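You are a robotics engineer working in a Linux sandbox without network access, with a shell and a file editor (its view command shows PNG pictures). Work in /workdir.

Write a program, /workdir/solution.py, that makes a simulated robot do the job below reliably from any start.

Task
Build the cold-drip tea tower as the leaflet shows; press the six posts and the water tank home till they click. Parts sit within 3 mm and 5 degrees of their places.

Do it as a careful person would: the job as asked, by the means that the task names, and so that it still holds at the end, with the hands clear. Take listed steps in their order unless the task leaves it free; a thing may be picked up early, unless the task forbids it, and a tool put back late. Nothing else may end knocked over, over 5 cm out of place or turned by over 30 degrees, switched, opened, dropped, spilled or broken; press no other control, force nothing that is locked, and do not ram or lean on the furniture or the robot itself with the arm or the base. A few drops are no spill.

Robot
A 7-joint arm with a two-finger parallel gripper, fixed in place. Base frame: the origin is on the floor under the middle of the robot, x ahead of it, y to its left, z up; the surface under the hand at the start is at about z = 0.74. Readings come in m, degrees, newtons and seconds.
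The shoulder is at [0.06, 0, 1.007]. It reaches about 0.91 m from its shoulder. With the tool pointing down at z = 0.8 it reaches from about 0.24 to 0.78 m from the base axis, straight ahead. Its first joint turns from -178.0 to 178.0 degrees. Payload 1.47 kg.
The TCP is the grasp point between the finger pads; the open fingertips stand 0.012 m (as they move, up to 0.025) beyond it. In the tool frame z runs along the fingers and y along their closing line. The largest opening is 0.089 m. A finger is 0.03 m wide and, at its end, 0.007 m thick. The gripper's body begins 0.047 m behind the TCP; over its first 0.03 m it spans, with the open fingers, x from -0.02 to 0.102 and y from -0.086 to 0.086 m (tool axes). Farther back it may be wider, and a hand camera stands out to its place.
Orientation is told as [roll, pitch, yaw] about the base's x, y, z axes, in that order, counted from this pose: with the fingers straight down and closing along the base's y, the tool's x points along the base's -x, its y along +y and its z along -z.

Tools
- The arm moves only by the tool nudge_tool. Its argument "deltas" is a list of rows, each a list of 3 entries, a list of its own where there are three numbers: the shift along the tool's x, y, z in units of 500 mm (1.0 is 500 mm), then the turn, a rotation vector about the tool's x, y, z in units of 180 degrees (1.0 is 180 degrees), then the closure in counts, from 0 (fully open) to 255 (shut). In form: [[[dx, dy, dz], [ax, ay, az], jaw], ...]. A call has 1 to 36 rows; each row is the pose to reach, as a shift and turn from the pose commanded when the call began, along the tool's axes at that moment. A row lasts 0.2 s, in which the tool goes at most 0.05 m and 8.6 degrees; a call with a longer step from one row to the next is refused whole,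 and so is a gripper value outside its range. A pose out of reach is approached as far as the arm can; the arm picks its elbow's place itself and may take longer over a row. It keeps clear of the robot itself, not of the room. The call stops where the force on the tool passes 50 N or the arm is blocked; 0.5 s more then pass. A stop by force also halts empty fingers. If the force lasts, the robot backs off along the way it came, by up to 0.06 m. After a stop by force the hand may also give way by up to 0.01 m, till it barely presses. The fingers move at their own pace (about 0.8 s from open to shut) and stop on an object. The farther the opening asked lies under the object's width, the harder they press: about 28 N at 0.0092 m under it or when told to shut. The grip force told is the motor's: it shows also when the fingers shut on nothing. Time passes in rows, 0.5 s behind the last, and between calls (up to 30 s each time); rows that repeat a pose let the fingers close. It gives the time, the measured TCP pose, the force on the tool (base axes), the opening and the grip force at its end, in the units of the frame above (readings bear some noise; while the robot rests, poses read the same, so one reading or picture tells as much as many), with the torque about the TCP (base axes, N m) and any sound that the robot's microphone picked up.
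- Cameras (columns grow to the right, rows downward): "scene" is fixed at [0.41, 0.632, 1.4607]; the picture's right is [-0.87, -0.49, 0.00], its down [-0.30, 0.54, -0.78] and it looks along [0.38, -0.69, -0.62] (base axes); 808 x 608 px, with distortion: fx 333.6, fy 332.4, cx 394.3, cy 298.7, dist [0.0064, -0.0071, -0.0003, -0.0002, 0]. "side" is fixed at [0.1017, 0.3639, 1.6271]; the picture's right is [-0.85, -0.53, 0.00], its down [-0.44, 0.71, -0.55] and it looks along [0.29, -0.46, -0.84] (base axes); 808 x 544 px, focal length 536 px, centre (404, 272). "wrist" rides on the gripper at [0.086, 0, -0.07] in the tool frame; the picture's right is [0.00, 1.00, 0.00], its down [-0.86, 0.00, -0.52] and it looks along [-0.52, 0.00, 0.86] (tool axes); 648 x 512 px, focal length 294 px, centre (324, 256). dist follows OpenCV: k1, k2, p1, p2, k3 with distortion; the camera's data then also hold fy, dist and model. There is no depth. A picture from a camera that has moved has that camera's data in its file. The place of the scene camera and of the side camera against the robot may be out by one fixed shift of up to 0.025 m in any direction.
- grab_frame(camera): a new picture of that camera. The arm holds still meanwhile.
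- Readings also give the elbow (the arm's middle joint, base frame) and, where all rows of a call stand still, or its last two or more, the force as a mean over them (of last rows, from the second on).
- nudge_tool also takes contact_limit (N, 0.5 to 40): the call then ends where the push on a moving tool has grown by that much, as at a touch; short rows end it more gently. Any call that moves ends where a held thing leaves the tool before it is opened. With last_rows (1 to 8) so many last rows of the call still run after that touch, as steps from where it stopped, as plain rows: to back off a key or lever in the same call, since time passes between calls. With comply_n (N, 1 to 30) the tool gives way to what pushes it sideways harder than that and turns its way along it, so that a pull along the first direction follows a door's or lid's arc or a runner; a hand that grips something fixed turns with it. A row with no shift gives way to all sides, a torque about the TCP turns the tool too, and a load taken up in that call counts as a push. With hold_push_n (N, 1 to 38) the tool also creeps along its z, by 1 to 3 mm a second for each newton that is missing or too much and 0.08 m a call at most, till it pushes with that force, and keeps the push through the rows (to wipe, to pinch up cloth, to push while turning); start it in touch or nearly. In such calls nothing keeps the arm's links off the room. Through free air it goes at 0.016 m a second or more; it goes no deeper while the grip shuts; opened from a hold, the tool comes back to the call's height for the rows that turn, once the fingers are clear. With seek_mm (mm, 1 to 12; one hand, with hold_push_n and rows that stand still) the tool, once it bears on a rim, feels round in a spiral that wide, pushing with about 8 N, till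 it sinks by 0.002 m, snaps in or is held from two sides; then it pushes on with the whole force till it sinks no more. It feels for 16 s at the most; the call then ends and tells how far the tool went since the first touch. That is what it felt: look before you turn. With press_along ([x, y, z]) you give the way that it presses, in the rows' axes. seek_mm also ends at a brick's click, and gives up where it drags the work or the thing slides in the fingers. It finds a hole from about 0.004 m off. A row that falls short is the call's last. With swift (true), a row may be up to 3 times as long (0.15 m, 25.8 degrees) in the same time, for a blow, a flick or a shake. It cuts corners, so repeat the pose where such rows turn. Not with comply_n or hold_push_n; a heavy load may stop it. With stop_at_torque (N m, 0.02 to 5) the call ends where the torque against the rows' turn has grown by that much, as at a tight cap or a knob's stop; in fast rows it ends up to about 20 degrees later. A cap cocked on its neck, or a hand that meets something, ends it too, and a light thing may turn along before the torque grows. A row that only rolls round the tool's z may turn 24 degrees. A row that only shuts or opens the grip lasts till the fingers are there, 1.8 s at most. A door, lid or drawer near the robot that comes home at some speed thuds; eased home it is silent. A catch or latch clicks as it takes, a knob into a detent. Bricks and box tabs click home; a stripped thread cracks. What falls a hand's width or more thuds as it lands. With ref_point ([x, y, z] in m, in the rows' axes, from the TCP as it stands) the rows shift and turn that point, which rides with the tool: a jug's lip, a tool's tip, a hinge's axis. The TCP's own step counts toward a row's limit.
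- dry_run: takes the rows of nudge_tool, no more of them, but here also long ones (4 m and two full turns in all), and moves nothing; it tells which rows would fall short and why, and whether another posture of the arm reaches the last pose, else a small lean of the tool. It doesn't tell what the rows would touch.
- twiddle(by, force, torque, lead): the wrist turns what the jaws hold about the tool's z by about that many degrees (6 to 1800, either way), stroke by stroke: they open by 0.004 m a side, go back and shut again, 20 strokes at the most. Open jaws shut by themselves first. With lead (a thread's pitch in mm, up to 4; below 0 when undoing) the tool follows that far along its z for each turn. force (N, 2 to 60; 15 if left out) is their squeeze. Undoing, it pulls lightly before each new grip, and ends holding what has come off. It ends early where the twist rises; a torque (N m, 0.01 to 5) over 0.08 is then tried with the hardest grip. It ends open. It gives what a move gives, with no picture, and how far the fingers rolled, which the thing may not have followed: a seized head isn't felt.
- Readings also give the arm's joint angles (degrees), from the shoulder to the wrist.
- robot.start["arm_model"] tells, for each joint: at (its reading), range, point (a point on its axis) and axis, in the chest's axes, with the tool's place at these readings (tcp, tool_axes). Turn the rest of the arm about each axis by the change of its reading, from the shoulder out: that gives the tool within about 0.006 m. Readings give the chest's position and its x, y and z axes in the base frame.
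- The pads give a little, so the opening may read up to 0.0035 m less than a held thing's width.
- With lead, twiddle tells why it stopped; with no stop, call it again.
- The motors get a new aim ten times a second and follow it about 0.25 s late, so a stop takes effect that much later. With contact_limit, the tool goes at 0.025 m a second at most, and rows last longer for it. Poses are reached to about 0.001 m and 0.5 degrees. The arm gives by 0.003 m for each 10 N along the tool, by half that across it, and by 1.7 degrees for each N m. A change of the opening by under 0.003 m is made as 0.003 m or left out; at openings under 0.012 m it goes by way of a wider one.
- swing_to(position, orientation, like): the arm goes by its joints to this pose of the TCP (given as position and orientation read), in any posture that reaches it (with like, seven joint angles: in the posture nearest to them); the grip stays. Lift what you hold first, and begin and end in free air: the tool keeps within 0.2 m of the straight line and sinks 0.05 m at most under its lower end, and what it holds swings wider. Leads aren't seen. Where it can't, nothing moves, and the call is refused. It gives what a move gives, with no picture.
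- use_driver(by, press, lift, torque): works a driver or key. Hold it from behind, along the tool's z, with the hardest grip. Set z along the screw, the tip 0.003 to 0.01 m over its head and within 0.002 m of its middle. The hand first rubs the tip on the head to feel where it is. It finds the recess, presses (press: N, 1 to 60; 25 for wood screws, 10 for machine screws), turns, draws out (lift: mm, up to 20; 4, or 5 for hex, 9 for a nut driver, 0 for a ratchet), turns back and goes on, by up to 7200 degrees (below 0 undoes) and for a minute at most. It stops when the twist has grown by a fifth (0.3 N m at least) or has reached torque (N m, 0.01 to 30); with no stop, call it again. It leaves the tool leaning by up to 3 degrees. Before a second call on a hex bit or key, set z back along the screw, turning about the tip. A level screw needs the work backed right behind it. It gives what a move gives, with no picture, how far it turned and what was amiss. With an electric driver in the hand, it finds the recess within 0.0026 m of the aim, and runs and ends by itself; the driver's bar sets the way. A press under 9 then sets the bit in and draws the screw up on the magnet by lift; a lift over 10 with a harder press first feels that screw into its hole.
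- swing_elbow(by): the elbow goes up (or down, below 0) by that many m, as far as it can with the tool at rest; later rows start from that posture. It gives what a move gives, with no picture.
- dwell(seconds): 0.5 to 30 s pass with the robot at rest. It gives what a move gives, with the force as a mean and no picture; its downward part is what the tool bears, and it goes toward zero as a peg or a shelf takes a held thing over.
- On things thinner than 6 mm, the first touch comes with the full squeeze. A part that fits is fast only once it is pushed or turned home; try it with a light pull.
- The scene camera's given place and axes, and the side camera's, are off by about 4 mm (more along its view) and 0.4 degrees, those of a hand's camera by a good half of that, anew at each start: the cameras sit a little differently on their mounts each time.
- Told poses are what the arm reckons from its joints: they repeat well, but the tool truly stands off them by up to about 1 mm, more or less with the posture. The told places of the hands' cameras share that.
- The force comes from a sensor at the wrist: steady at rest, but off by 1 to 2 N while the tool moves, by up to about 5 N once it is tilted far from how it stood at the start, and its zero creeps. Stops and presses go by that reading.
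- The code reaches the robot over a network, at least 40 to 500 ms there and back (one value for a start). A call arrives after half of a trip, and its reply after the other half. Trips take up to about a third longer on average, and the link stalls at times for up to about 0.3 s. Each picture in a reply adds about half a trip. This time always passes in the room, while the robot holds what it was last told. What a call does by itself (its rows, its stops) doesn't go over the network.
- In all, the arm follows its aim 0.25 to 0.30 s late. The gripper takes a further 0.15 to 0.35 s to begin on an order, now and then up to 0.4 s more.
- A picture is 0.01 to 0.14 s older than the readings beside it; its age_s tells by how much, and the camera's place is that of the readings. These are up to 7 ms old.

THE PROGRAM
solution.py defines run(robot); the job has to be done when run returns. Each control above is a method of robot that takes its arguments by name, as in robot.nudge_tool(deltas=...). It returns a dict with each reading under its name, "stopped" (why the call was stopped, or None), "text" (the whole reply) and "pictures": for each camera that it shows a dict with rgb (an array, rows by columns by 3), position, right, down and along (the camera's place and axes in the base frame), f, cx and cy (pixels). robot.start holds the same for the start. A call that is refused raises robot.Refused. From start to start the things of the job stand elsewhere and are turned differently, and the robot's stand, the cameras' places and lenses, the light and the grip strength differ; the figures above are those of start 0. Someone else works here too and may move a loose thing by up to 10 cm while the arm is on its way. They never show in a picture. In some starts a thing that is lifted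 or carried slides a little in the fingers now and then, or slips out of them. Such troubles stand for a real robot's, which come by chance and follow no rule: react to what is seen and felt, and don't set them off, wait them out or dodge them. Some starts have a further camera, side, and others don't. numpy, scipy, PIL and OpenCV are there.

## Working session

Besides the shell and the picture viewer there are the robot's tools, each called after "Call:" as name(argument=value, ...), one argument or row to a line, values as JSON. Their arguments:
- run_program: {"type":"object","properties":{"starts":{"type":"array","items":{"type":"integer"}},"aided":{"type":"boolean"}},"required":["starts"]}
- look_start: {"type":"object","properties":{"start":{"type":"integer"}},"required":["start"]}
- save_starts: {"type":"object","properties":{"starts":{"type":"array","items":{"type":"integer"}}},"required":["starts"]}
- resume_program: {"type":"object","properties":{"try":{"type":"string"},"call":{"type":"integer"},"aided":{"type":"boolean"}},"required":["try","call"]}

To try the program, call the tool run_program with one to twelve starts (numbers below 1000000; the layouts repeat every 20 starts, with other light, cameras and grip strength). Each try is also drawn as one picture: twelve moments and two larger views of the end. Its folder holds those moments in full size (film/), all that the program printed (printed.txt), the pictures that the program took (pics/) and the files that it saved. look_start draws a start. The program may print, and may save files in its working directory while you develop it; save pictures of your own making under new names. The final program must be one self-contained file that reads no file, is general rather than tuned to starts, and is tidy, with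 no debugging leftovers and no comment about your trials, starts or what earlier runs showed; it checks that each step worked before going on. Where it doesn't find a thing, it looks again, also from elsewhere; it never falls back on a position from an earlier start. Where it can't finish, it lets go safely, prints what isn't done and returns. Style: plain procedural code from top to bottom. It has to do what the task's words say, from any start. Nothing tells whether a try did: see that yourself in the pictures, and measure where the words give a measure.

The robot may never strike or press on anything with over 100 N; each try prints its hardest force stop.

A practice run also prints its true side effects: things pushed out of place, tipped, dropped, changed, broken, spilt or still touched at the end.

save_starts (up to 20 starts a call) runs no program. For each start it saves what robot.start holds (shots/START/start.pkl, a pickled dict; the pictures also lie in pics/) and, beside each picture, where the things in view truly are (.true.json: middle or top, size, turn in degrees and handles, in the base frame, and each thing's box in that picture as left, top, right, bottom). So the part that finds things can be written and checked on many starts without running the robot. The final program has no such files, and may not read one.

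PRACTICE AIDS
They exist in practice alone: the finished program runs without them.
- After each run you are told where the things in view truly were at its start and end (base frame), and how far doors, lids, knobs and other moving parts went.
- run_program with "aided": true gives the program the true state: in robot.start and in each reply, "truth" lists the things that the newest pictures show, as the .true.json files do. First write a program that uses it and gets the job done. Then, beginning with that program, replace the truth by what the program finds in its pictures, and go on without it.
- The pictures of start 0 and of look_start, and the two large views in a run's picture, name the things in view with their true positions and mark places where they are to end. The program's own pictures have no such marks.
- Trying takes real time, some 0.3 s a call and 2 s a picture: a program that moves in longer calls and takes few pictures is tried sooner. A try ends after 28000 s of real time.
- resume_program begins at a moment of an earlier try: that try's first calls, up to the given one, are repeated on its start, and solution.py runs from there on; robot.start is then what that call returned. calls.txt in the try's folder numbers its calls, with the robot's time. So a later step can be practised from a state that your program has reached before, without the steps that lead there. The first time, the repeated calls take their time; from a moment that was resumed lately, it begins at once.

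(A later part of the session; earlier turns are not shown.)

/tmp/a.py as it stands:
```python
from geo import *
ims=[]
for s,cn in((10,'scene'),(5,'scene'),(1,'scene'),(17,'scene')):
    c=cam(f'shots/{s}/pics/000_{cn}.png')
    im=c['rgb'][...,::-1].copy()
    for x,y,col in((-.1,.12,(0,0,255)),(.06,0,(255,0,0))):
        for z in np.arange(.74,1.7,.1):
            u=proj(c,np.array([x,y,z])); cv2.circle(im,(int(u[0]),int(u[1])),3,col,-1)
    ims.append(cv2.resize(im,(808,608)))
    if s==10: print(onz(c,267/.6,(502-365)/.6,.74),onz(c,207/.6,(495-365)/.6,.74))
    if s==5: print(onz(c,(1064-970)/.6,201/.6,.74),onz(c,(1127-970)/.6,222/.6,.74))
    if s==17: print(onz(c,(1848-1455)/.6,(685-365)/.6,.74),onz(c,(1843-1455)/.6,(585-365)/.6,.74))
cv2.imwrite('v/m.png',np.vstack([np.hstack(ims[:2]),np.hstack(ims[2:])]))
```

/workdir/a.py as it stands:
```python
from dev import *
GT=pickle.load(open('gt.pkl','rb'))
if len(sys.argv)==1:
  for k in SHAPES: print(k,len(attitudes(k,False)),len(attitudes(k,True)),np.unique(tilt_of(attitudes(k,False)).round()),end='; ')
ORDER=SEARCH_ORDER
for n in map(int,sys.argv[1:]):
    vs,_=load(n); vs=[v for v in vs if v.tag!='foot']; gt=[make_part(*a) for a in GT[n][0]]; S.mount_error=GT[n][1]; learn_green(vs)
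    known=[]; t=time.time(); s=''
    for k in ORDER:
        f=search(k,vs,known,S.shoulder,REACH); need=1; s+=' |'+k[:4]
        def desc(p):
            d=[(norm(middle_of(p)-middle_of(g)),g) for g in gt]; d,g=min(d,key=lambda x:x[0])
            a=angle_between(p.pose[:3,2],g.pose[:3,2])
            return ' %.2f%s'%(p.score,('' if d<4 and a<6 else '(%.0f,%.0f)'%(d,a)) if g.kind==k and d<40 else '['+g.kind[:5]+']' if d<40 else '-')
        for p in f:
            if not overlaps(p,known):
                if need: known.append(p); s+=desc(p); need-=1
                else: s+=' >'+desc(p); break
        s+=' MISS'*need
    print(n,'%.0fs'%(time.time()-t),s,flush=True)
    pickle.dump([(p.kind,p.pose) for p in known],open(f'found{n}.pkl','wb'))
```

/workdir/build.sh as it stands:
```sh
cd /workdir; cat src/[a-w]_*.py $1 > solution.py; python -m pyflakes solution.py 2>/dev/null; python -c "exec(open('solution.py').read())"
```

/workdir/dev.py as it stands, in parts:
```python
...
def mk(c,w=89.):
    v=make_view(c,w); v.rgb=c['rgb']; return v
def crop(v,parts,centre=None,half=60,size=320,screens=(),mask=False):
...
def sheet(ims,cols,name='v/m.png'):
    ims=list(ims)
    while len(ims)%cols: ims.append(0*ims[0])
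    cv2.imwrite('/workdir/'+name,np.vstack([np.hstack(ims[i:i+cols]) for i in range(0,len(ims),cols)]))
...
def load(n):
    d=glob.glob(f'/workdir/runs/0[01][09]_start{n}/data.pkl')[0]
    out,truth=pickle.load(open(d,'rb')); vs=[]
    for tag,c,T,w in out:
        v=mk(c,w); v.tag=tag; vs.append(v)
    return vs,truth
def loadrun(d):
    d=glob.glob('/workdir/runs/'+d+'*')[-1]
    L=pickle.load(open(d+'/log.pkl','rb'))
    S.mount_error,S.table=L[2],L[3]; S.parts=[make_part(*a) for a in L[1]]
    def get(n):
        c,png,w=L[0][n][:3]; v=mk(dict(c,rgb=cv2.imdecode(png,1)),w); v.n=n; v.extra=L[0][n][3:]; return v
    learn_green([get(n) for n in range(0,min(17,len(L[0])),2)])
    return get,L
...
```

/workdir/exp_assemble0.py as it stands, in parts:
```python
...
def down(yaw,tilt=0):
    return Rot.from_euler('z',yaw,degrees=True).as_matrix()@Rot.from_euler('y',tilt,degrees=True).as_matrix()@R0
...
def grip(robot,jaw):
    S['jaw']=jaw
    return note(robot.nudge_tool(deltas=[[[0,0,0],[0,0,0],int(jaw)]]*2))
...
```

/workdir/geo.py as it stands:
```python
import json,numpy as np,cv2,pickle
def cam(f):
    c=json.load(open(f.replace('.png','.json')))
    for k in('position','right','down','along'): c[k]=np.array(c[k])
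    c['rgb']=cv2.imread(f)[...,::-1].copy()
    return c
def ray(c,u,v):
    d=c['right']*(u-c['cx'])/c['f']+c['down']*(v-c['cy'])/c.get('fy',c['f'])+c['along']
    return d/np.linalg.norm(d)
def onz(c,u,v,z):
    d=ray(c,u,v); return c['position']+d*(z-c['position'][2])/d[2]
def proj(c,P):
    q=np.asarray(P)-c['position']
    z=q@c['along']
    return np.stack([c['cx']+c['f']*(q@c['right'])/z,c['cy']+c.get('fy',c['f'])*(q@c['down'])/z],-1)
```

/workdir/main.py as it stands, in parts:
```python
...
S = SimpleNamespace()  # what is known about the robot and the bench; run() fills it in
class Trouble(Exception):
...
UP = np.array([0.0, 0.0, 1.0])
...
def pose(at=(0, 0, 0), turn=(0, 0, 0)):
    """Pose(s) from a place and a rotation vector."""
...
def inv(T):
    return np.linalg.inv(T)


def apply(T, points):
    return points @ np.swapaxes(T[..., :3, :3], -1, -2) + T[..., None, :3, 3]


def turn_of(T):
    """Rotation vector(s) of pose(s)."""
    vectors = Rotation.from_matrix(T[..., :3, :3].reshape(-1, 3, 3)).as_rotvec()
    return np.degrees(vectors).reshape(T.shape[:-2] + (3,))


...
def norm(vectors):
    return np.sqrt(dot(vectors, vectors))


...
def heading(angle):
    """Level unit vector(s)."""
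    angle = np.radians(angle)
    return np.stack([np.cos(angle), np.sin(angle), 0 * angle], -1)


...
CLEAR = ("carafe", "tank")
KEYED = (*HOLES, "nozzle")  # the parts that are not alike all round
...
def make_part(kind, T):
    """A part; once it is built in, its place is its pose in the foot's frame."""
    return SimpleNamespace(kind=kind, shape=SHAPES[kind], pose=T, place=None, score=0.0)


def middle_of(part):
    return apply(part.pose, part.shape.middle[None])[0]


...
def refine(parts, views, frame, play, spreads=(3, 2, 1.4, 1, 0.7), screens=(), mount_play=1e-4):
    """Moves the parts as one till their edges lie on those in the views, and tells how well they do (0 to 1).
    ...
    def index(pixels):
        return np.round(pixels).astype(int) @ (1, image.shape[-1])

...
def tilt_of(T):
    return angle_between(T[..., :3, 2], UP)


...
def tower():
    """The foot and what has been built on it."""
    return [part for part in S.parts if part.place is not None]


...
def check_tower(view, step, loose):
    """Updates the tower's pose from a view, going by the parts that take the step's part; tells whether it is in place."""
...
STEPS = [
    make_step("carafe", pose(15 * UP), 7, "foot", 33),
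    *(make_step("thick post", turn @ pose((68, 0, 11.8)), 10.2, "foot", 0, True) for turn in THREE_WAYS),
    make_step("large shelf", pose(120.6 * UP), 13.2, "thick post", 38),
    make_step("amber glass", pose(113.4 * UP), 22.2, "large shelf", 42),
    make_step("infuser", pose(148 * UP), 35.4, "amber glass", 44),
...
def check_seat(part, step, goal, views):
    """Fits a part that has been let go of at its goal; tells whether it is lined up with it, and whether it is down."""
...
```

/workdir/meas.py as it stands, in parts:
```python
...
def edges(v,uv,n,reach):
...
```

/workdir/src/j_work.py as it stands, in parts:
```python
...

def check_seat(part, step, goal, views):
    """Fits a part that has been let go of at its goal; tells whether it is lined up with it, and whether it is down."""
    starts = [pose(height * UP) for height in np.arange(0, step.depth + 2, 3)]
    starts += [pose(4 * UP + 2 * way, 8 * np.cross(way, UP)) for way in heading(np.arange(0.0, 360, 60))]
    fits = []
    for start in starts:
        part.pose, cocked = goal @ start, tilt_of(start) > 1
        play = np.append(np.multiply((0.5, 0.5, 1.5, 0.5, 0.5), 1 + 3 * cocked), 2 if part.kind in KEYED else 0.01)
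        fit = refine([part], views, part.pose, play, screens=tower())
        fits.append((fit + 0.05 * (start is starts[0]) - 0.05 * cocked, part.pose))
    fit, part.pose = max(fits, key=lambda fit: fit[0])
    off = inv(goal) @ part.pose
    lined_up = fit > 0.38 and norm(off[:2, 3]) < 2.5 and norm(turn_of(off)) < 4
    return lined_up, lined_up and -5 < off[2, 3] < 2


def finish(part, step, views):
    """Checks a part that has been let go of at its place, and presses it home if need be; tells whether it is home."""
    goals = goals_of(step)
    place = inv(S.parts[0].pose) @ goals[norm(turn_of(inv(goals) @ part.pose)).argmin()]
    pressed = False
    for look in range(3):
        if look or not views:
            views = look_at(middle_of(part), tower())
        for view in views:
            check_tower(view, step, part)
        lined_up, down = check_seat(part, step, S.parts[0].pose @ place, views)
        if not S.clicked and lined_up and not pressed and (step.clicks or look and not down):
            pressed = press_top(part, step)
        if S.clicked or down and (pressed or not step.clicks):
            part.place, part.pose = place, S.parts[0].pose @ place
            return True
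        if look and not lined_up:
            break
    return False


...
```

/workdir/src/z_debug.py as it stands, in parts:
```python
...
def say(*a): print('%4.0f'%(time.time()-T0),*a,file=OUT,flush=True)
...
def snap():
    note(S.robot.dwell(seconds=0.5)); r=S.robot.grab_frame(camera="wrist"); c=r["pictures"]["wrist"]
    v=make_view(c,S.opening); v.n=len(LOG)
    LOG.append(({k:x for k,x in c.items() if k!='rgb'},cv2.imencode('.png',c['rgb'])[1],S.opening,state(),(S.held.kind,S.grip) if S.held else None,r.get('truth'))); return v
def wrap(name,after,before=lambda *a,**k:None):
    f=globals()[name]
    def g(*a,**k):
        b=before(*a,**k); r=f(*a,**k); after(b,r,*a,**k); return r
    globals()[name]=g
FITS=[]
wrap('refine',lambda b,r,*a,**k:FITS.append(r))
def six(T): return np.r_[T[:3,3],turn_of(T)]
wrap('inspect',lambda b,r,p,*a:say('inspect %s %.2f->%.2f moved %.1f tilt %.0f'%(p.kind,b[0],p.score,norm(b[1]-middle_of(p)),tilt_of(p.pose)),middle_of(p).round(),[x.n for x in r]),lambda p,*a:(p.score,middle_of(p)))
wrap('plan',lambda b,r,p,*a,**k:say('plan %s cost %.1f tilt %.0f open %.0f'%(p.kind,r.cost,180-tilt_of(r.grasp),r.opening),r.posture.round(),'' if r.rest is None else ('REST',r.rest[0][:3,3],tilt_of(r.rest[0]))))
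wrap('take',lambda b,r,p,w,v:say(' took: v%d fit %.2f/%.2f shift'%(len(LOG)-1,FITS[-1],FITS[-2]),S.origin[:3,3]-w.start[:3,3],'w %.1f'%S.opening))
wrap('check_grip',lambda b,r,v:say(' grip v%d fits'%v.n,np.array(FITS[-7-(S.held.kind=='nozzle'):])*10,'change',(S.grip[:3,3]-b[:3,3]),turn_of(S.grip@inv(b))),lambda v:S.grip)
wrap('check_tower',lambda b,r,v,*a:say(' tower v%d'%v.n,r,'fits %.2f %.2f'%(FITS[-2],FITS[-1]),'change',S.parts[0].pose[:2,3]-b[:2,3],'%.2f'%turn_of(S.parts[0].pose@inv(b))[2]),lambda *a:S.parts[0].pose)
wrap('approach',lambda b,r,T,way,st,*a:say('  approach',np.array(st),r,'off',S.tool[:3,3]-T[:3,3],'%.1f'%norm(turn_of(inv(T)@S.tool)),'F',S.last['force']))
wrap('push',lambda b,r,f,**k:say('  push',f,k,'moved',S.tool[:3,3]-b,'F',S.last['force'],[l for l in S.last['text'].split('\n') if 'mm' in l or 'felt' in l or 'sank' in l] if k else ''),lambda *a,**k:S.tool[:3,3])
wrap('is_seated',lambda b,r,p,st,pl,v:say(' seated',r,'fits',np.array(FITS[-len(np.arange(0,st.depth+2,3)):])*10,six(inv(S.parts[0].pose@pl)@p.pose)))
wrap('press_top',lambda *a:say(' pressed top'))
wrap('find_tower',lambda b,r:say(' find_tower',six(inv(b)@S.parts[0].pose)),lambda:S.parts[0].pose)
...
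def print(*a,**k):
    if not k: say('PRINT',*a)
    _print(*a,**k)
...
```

View /workdir/v/m.png

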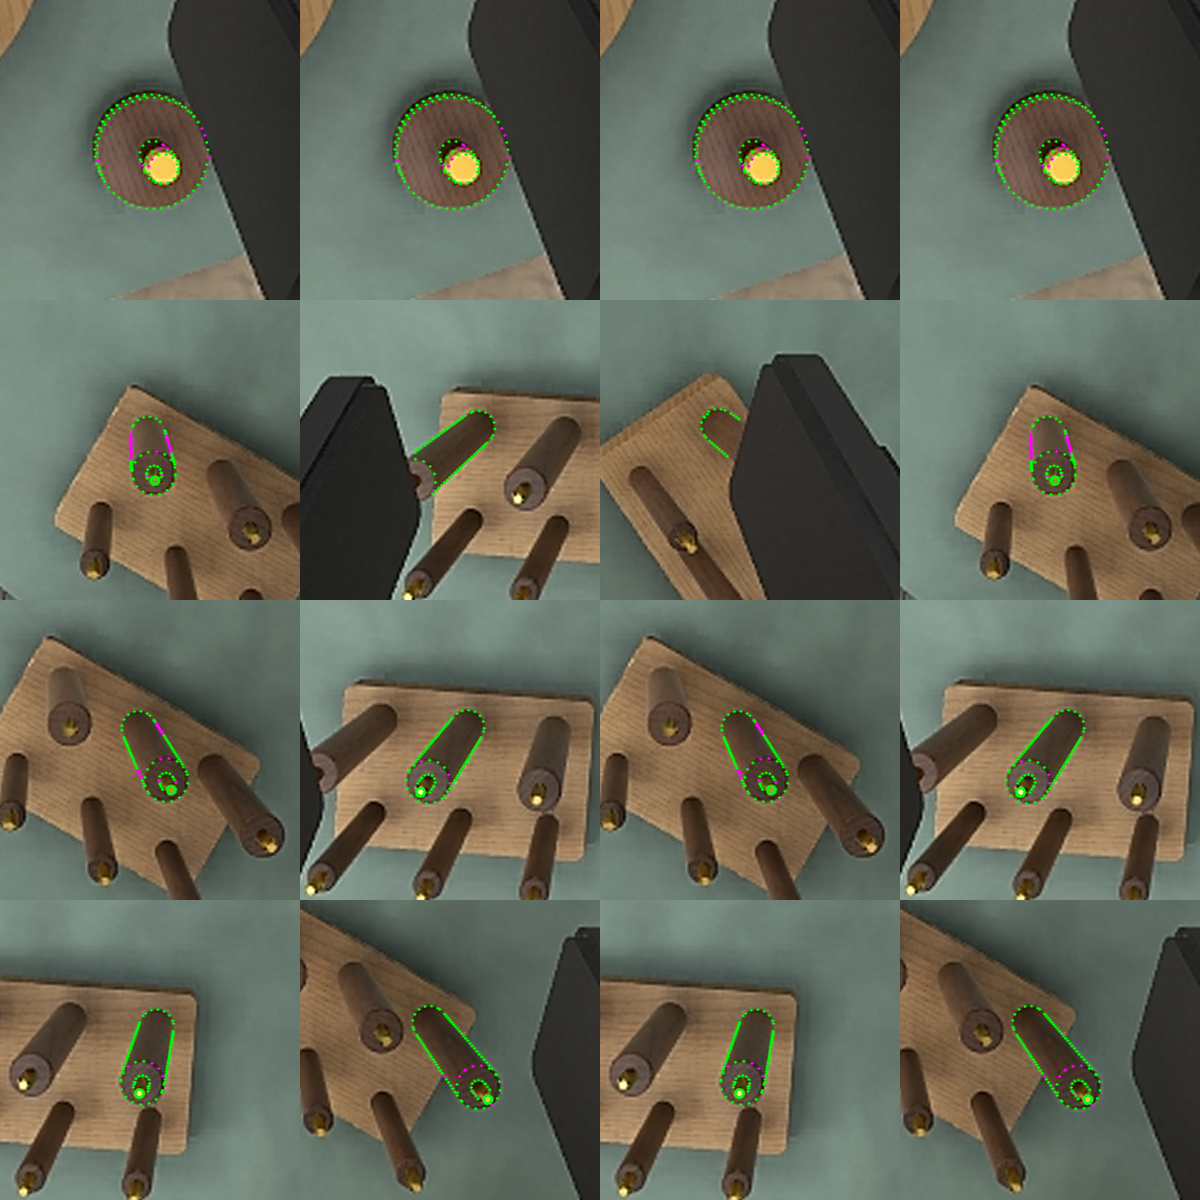

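```bash
cd /workdir; export OMP_NUM_THREADS=1 OPENBLAS_NUM_THREADS=1; cat > t2.py <<'E'
from dev import *
import dev
out=pickle.load(open('seat.pkl','rb'))
R={}; F=[]
_r=dev.refine
def r(*a,**k): x=_r(*a,**k); F.append(x); return x
dev.refine=r
t=time.time()
for h in out:
    S.mount_error,S.table=h['mount'],h['table']
    v=mk(dict(h['c'],rgb=cv2.imdecode(h['png'],1)),h['w'])
    S.parts=[]
    for k,T,pl in h['st']: S.parts.append(make_part(k,T)); S.parts[-1].place=pl
    p=S.parts[h['i']]; step=[s for s in STEPS if s.kind==p.kind][0]
    check_tower(v,step,p); goal=S.parts[0].pose@h['place']; F.clear()
    res=check_seat(p,step,goal,[v]); off=inv(goal)@p.pose
    R.setdefault(p.kind,[]).append((F[0],max(F[-6:])-F[0]))
    if not res[1] or p.kind=='dish': print(h['run'],h['n'],p.kind,res,np.array(F),off[:3,3],turn_of(off),flush=True)
for k,x in R.items(): x=np.array(x); print(k,np.sort(x[:,0])[[0,1,-1]],np.sort(x[:,1])[[0,-2,-1]])
print((time.time()-t)/len(out))
E
timeout 570 python t2.py; cat o1.txt o2.txt
```

```text
012_start58 76 dish (np.True_, np.True_) [0.76 0.76 0.28 0.34 0.75 0.75 0.75 0.69 0.7  0.71] [-0.09 -0.3  -0.71] [ 0.25 -0.21  0.  ]
013_start41 78 dish (np.True_, np.True_) [0.86 0.86 0.85 0.83 0.85 0.84 0.84 0.87 0.84 0.83] [ 0.35  1.36 -0.  ] [-0.3   0.08 -0.  ]
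013_start44 76 dish (np.True_, np.True_) [0.36 0.35 0.29 0.32 0.43 0.41 0.39 0.4  0.38 0.42] [-0.5  -0.29 -0.09] [ 0.12 -0.04 -0.  ]
013_start47 78 dish (np.True_, np.True_) [0.65 0.63 0.32 0.27 0.34 0.26 0.39 0.39 0.45 0.33] [-1.34 -0.4  -1.08] [ 0.16 -0.18  0.  ]
013_start48 76 dish (np.True_, np.True_) [0.92 0.92 0.91 0.9  0.88 0.88 0.89 0.91 0.9  0.89] [-0.71 -0.12  0.05] [ 0.01 -0.11  0.  ]
013_start49 86 dish (np.True_, np.True_) [0.7  0.71 0.38 0.38 0.68 0.67 0.6  0.51 0.48 0.69] [-0.11  0.81 -0.25] [-0.21  0.39  0.  ]
013_start66 82 dish (np.True_, np.True_) [0.75 0.75 0.74 0.46 0.75 0.76 0.74 0.71 0.71 0.75] [-0.24 -0.38 -1.43] [ 0.14 -0.3   0.  ]
carafe [0.46 0.5  0.55] [-0.15 -0.1  -0.09]
thick post [0.59 0.6  0.84] [-0.31 -0.1  -0.07]
large shelf [0.74 0.74 0.79] [-0.  0.  0.]
amber glass [0.61 0.63 0.68] [-0.29 -0.23 -0.17]
infuser [0.7  0.74 0.79] [-0.34 -0.25 -0.08]
dish [0.36 0.65 0.92] [-0.2   0.01  0.07]
thin post [0.5  0.53 0.79] [-0.33 -0.08 -0.07]
small shelf [0.72 0.76 0.81] [-0.    0.    0.01]
nozzle [0.66 0.68 0.74] [-0.17  0.    0.01]
tank [0.45 0.45 0.62] [-0.25 -0.17 -0.15]
0.43375709083642855
20 86s  |larg 0.71 > 0.39[small] |smal 0.72 > 0.29- |lid 0.44(12,136) > 0.37(15,0) |thic 0.53 > 0.51 |thic 0.51 > 0.38- |thic 0.39- > 0.33[thin ] |thin 0.59 > 0.58 |thin 0.58 > 0.55 |thin 0.56 > 0.28[foot] |infu 0.64 > 0.40(25,81) |nozz 0.60(7,0) > 0.25- |tank 0.49 > 0.23(21,159) |dish 0.74 > 0.46(35,5) |ambe 0.58 > 0.43- |cara 0.50 > 0.24-
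30 77s  |larg 0.62 > 0.25[small] |smal 0.49 > 0.24- |lid 0.65 > 0.36- |thic 0.48 > 0.48 |thic 0.48 > 0.47 |thic 0.47 > 0.31- |thin 0.46 > 0.45 |thin 0.45 > 0.45 |thin 0.46 > 0.26- |infu 0.59 > 0.29[tank] |nozz 0.66 > 0.29- |tank 0.49(1,27) > 0.29- |dish 0.78 > 0.18- |ambe 0.53 > 0.43- |cara 0.35 > 0.21-
```

```bash
cd /workdir; export OMP_NUM_THREADS=1 OPENBLAS_NUM_THREADS=1; ps aux | grep "a.py" | head; cat > t3.py <<'E'
from dev import *
get,L=loadrun('013_start44')
ims=[]
for n in (75,76,77,81):
    v=get(n); st=v.extra[0]
    S.parts=[]
    for k,T,pl in st: S.parts.append(make_part(k,T)); S.parts[-1].place=pl
    c=S.parts[0].pose[:3,3]+195*UP
    ims.append(crop(v,[],c,60,400))
sheet(ims,4)
E
python t3.py; cat o1.txt o2.txt | cut -c1-20
```

```text
agent    24914  0.0  0.0   7696  3264 ?        S    03:29   0:00 timeout 2500 python a.py 20 21 22 23 24 25 26 27 28 29
agent    24916  0.0  0.0   7696  3244 ?        S    03:29   0:00 timeout 2500 python a.py 30 31 32 33 34 35 36 37 38 39
agent    25012  0.0  0.0   4320  2632 ?        S    03:32   0:00 grep a.py
20 86s  |larg 0.71 >
21 85s  |larg 0.66 >
30 77s  |larg 0.62 >
31 90s  |larg 0.65 >
```

View /workdir/v/m.png

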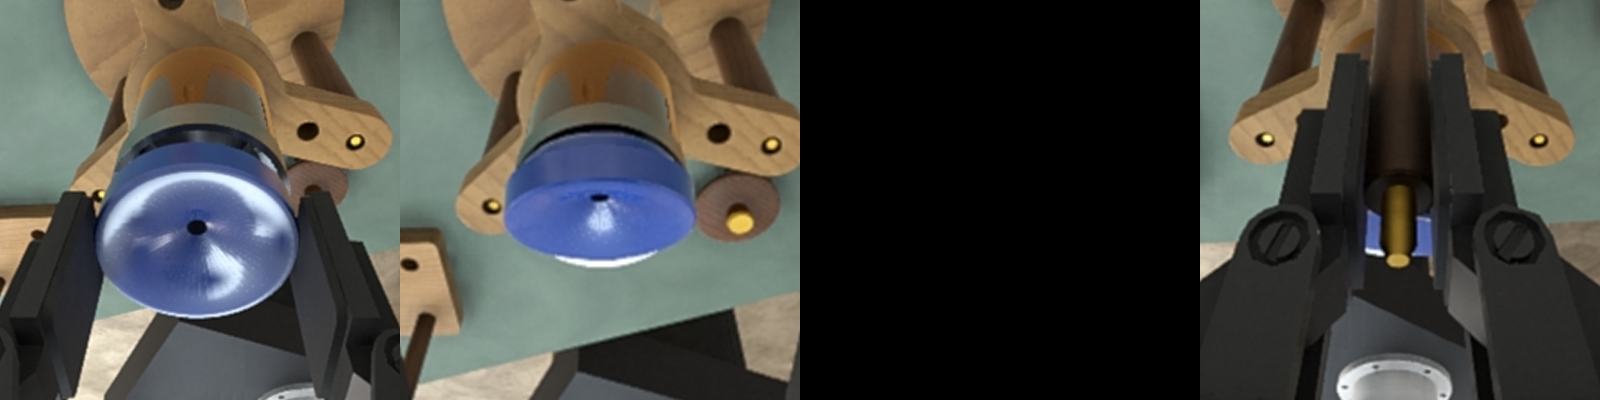

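```bash
cd /workdir; export OMP_NUM_THREADS=1 OPENBLAS_NUM_THREADS=1; python - <<'E'
s=open('src/j_work.py').read()
a=s.index('def check_seat'); b=s.index('def finish')
s=s[:a]+'''def check_seat(part, step, goal, views):
    """Fits a part that has been let go of at its goal; tells whether it is lined up with it, and whether it is down."""
    raised_by = [pose(height * UP) for height in np.arange(0, step.depth + 2, 3)]
    cocked = [pose(4 * UP + tilt / 3 * way, tilt * np.cross(way, UP))
              for way in heading(np.arange(0.0, 360, 45)) for tilt in (8, 18)]
    fits = []
    for start in raised_by + cocked:
        part.pose, tilted = goal @ start, tilt_of(start) > 1
        play = np.append(np.multiply((0.5, 0.5, 1.5, 0.5, 0.5), 1 + 4 * tilted), 2 if part.kind in KEYED else 0.01)
        fit = refine([part], views, part.pose, play, screens=tower())
        fits.append((fit - 0.05 * bool(fits) - 0.05 * tilted, part.pose))
    fit, part.pose = max(fits, key=lambda fit: fit[0])
    off = inv(goal) @ part.pose
    lined_up = fit > (0.35 if part.kind in CLEAR else 0.42) and norm(off[:2, 3]) < 2.5 and norm(turn_of(off)) < 4
    return lined_up, lined_up and -5 < off[2, 3] < 2


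'''+s[b:]
open('src/j_work.py','w').write(s)
E
sed -i 's/F\[-6:\]/F[-16:]/' t2.py; timeout 570 python t2.py
```

```text
012_start58 76 dish (np.True_, np.True_) [0.76 0.76 0.28 0.34 0.77 0.32 0.76 0.37 0.75 0.5  0.76 0.5  0.74 0.49 0.73 0.51 0.73 0.52 0.75 0.32] [-0.09 -0.3  -0.71] [ 0.25 -0.21  0.  ]
013_start41 78 dish (np.True_, np.True_) [0.86 0.86 0.85 0.83 0.85 0.84 0.84 0.8  0.84 0.77 0.85 0.81 0.86 0.84 0.85 0.82 0.83 0.77 0.84 0.57] [ 0.35  1.36 -0.  ] [-0.3   0.08 -0.  ]
013_start44 76 dish (np.False_, np.False_) [0.36 0.35 0.29 0.32 0.33 0.44 0.4  0.36 0.4  0.3  0.39 0.35 0.4  0.59 0.39 0.42 0.37 0.32 0.36 0.43] [-6.59 -0.56  2.63] [-0.84 20.41  0.11]
013_start47 78 dish (np.True_, np.True_) [0.65 0.63 0.32 0.27 0.33 0.24 0.26 0.29 0.25 0.24 0.47 0.34 0.41 0.43 0.47 0.35 0.31 0.24 0.31 0.31] [-1.34 -0.4  -1.08] [ 0.16 -0.18  0.  ]
013_start48 76 dish (np.True_, np.True_) [0.92 0.92 0.91 0.9  0.89 0.81 0.89 0.81 0.89 0.81 0.9  0.82 0.91 0.83 0.91 0.83 0.9  0.82 0.89 0.82] [-0.71 -0.12  0.05] [ 0.01 -0.11  0.  ]
013_start49 86 dish (np.True_, np.True_) [0.7  0.71 0.38 0.38 0.36 0.46 0.43 0.4  0.7  0.35 0.7  0.51 0.72 0.47 0.69 0.46 0.6  0.36 0.44 0.34] [-0.11  0.81 -0.25] [-0.21  0.39  0.  ]
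013_start66 82 dish (np.True_, np.True_) [0.75 0.75 0.74 0.46 0.75 0.74 0.74 0.7  0.76 0.69 0.75 0.66 0.73 0.58 0.71 0.6  0.75 0.64 0.73 0.72] [-0.24 -0.38 -1.43] [ 0.14 -0.3   0.  ]
carafe [0.46 0.5  0.55] [-0.14 -0.08 -0.08]
thick post [0.59 0.6  0.84] [-0.29 -0.09 -0.05]
large shelf [0.74 0.74 0.79] [-0.  0.  0.]
amber glass [0.61 0.63 0.68] [-0.24 -0.13 -0.12]
infuser [0.7  0.74 0.79] [-0.32 -0.06  0.  ]
dish [0.36 0.65 0.92] [-0.19  0.01  0.23]
thin post [0.5  0.53 0.79] [-0.32 -0.07 -0.07]
small shelf [0.72 0.76 0.81] [0.   0.   0.01]
nozzle [0.66 0.68 0.74] [-0.18  0.02  0.02]
tank [0.45 0.45 0.62] [-0.19 -0.17 -0.14]
0.5444179652781969
```

```bash
cd /workdir; python - <<'E'
s=open('src/z_debug.py').read()
s=s.replace('''r.get('truth'))); return v''','''r.get('truth')))
    tr=r.get('truth') or []
    if isinstance(tr,dict): tr=tr.get('things',[])
    TRUTH['now']=tr
    for t in tr:
        if 'post' in t['name'] or 'centre' not in t: continue
        c=1000*np.array(t['centre']); o=TRUTH.get(t['name'])
        if o is not None and norm(o-c)>6 and c[2]<800 and not (S.held and S.held.kind==NAMES.get(t['name'])): say('   TRUTH moved',t['name'],o,c)
        TRUTH[t['name']]=c
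    return v
NAMES={'tower foot':'foot','small carafe':'carafe','large oak shelf':'large shelf','amber brewing glass':'amber glass','steel infuser':'infuser','drip dish':'dish','small oak shelf':'small shelf','drip nozzle':'nozzle','tank lid':'lid','thick post':'thick post','thin post':'thin post','water tank':'tank'}
def err(p):
    ts=[t for t in TRUTH.get('now',[]) if NAMES.get(t['name'])==p.kind]
    if not ts: return ''
    e=p.shape.edges[:,0]; c=apply(p.pose,((e.min(0)+e.max(0))/2)[None])[0]
    t=min(ts,key=lambda t:norm(1000*np.array(t['centre'])-c))
    return 'ERR %s tilt %.0f/%s'%(c-1000*np.array(t['centre']),tilt_of(p.pose),t.get('tilt'))''')
s=s.replace('''np.array(FITS[-7-(S.held.kind=='nozzle'):])*10,'change',(S.grip[:3,3]-b[:3,3]),turn_of(S.grip@inv(b))),lambda v:S.grip)''','''np.array(FITS[b[1]:b[1]+5])*10,'change',(S.grip[:3,3]-b[0][:3,3]),turn_of(S.grip@inv(b[0])),err(S.held)),lambda v:(S.grip,len(FITS)))''')
s=s.replace("""'%.2f'%turn_of(S.parts[0].pose@inv(b))[2]),""","""'%.2f'%turn_of(S.parts[0].pose@inv(b))[2],err(S.parts[0])),""")
s=s.replace("""middle_of(p).round(),[x.n for x in r])""","""middle_of(p).round(),[x.n for x in r],err(p))""")
a=s.index("wrap('is_seated'"); b=s.index("wrap('press_top'")
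s=s[:a]+"""wrap('check_seat',lambda b,r,p,st,g,v:say(' seat',bool(r[0]),bool(r[1]),'fits %.2f %.2f'%(FITS[b],max(FITS[b+1:])),six(inv(g)@p.pose),err(p)),lambda *a:len(FITS))
"""+s[b:]
open('src/z_debug.py','w').write(s)
E
sh build.sh src/z_debug.py; sleep 420; cat o1.txt o2.txt
```

```text
20 86s  |larg 0.71 > 0.39[small] |smal 0.72 > 0.29- |lid 0.44(12,136) > 0.37(15,0) |thic 0.53 > 0.51 |thic 0.51 > 0.38- |thic 0.39- > 0.33[thin ] |thin 0.59 > 0.58 |thin 0.58 > 0.55 |thin 0.56 > 0.28[foot] |infu 0.64 > 0.40(25,81) |nozz 0.60(7,0) > 0.25- |tank 0.49 > 0.23(21,159) |dish 0.74 > 0.46(35,5) |ambe 0.58 > 0.43- |cara 0.50 > 0.24-
21 85s  |larg 0.66 > 0.35[small] |smal 0.70 > 0.24- |lid 0.68 > 0.29- |thic 0.54 > 0.53 |thic 0.53 > 0.51 |thic 0.51 > 0.35- |thin 0.52 > 0.51 |thin 0.51 > 0.50 |thin 0.50 > 0.30- |infu 0.62 > 0.43(27,180) |nozz 0.70 > 0.29- |tank 0.51 > 0.21- |dish 0.76 |ambe 0.55 > 0.40- |cara 0.35 > 0.23-
22 103s  |larg 0.68 > 0.33[small] |smal 0.62 > 0.27- |lid 0.36- > 0.30- |thic 0.50 > 0.42 |thic 0.42 > 0.30- |thic 0.31- > 0.27- |thin 0.58 > 0.48 |thin 0.48 > 0.29- |thin 0.29- > 0.26- |infu 0.60 > 0.38(17,85) |nozz 0.75 > 0.27[amber] |tank 0.55 > 0.21- |dish 0.80 |ambe 0.46 > 0.39- |cara 0.30 > 0.22-
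23 69s  |larg 0.70 > 0.37[small] |smal 0.69 > 0.31- |lid 0.72 > 0.38- |thic 0.56 > 0.52 |thic 0.51 > 0.51 |thic 0.51 > 0.34- |thin 0.59 > 0.57 |thin 0.57 > 0.55 |thin 0.55 > 0.34- |infu 0.62 > 0.41(22,70) |nozz 0.71 > 0.27- |tank 0.57(7,98) > 0.22- |dish 0.79 |ambe 0.55 > 0.51- |cara 0.42 > 0.17-
24 72s  |larg 0.68 > 0.30[small] |smal 0.72 > 0.26- |lid 0.52 > 0.32- |thic 0.57 > 0.48 |thic 0.48 > 0.38 |thic 0.38 > 0.32[thin ] |thin 0.55 > 0.49 |thin 0.49 > 0.34- |thin 0.34- > 0.30- |infu 0.70 > 0.31(26,71) |nozz 0.70 > 0.31(22,144) |tank 0.57 > 0.25[caraf] |dish 0.47(6,161) |ambe 0.65 > 0.42- |cara 0.34 > 0.24-
25 73s  |larg 0.69 > 0.27[small] |smal 0.58 > 0.27- |lid 0.78 > 0.38- |thic 0.53 > 0.50 |thic 0.50 > 0.47 |thic 0.47 > 0.32[thin ] |thin 0.52 > 0.39 |thin 0.39 > 0.38 |thin 0.38 > 0.31- |infu 0.56 > 0.27(29,78) |nozz 0.77 > 0.25- |tank 0.23- > 0.22- |dish 0.83 > 0.23(31,9) |ambe 0.53 > 0.47- |cara 0.37 > 0.20-
26 71s  |larg 0.71 > 0.37[small] |smal 0.71 > 0.29- |lid 0.75 > 0.34- |thic 0.58 > 0.56 |thic 0.57 > 0.56 |thic 0.58 > 0.31[thin ] |thin 0.62 > 0.57 |thin 0.58 > 0.55 |thin 0.57 > 0.33- |infu 0.68 > 0.42(23,76) |nozz 0.75 > 0.32- |tank 0.57(2,26) > 0.23- |dish 0.81 |ambe 0.43 > 0.40- |cara 0.25 > 0.22-
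27 66s  |larg 0.67 > 0.34[small] |smal 0.67 > 0.29- |lid 0.75 > 0.35- |thic 0.52 > 0.48 |thic 0.48 > 0.31[thin ] |thic 0.31[thin ] > 0.29- |thin 0.66 > 0.52 |thin 0.52 > 0.28- |thin 0.28- > 0.26- |infu 0.63 > 0.26- |nozz 0.72 > 0.24- |tank 0.38 > 0.21- |dish 0.77 > 0.18- |ambe 0.54 > 0.49- |cara 0.39 > 0.19-
30 77s  |larg 0.62 > 0.25[small] |smal 0.49 > 0.24- |lid 0.65 > 0.36- |thic 0.48 > 0.48 |thic 0.48 > 0.47 |thic 0.47 > 0.31- |thin 0.46 > 0.45 |thin 0.45 > 0.45 |thin 0.46 > 0.26- |infu 0.59 > 0.29[tank] |nozz 0.66 > 0.29- |tank 0.49(1,27) > 0.29- |dish 0.78 > 0.18- |ambe 0.53 > 0.43- |cara 0.35 > 0.21-
31 90s  |larg 0.65 > 0.39[small] |smal 0.73 > 0.29- |lid 0.69 > 0.39- |thic 0.56 > 0.55 |thic 0.55 > 0.53 |thic 0.55 > 0.29- |thin 0.55 > 0.53 |thin 0.53 > 0.43 |thin 0.44 > 0.33- |infu 0.66 > 0.28- |nozz 0.76 > 0.26- |tank 0.55 > 0.23- |dish 0.76 > 0.34(25,0) |ambe 0.55 > 0.42- |cara 0.50 > 0.18-
32 104s  |larg 0.66 > 0.36[small] |smal 0.70 > 0.31[large] |lid 0.70 > 0.33- |thic 0.52 > 0.51 |thic 0.51 > 0.47 |thic 0.47 > 0.34- |thin 0.50 > 0.49 |thin 0.49 > 0.42 |thin 0.42 > 0.32- |infu 0.69 > 0.37(23,76) |nozz 0.69 > 0.29- |tank 0.53 > 0.20- |dish 0.77 > 0.32(24,0) |ambe 0.57 > 0.35- |cara 0.43 > 0.22-
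33 65s  |larg 0.69 > 0.36[small] |smal 0.70 > 0.26- |lid 0.71 > 0.34- |thic 0.58 > 0.49 |thic 0.49 > 0.48 |thic 0.49 > 0.32[thin ] |thin 0.58 > 0.47 |thin 0.48 > 0.42 |thin 0.43 > 0.30- |infu 0.69 > 0.30(31,80) |nozz 0.71 > 0.29- |tank 0.53 > 0.33- |dish 0.78 > 0.24(23,12) |ambe 0.51 > 0.46- |cara 0.41 > 0.22-
34 70s  |larg 0.65 > 0.36[small] |smal 0.70 > 0.24- |lid 0.71 > 0.33- |thic 0.53 > 0.53 |thic 0.53 > 0.50 |thic 0.51 > 0.28- |thin 0.55 > 0.51 |thin 0.51 > 0.50 |thin 0.50 > 0.29- |infu 0.64 > 0.34- |nozz 0.73 > 0.25- |tank 0.47(5,22) > 0.21- |dish 0.34 > 0.14- |ambe 0.57 > 0.42- |cara 0.43 > 0.19-
35 74s  |larg 0.66 > 0.38[small] |smal 0.71 > 0.25- |lid 0.72 > 0.30- |thic 0.56 > 0.54 |thic 0.54 > 0.51 |thic 0.51 > 0.31- |thin 0.56 > 0.54 |thin 0.54 > 0.52 |thin 0.52 > 0.34- |infu 0.71 > 0.24- |nozz 0.74 > 0.25- |tank 0.56 > 0.32- |dish 0.81 |ambe 0.57 > 0.44- |cara 0.38 > 0.21-
36 78s  |larg 0.67 > 0.36[small] |smal 0.67 > 0.27- |lid 0.71 > 0.33- |thic 0.54 > 0.53 |thic 0.53 > 0.50 |thic 0.50 > 0.29- |thin 0.53 > 0.53 |thin 0.53 > 0.52 |thin 0.52 > 0.29- |infu 0.66 > 0.26- |nozz 0.60 > 0.23- |tank 0.51 > 0.22- |dish 0.75 > 0.10- |ambe 0.56 > 0.39- |cara 0.41 > 0.22-
37 56s  |larg 0.65 > 0.35[small] |smal 0.71 > 0.25- |lid 0.70 > 0.34- |thic 0.55 > 0.52 |thic 0.52 > 0.44 |thic 0.45 > 0.31[thin ] |thin 0.58 > 0.57 |thin 0.57 > 0.54 |thin 0.54 > 0.30- |infu 0.65 > 0.21- |nozz 0.72 > 0.28- |tank 0.50(9,151) > 0.22- |dish 0.78 |ambe 0.51 > 0.42- |cara 0.38 > 0.19-
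38 61s  |larg 0.66 > 0.36[small] |smal 0.69 > 0.25- |lid 0.71 > 0.37- |thic 0.54 > 0.51 |thic 0.51 > 0.48 |thic 0.49 > 0.30[thin ] |thin 0.57 > 0.52 |thin 0.53 > 0.49 |thin 0.50 > 0.32- |infu 0.68 > 0.25- |nozz 0.70 > 0.27- |tank 0.54 > 0.26- |dish 0.81 > 0.20- |ambe 0.55 > 0.48- |cara 0.42 > 0.24-
```

```bash
cd /workdir; pkill -f "a.py"; sh build.sh src/z_debug.py
```

```text
(no output)
```

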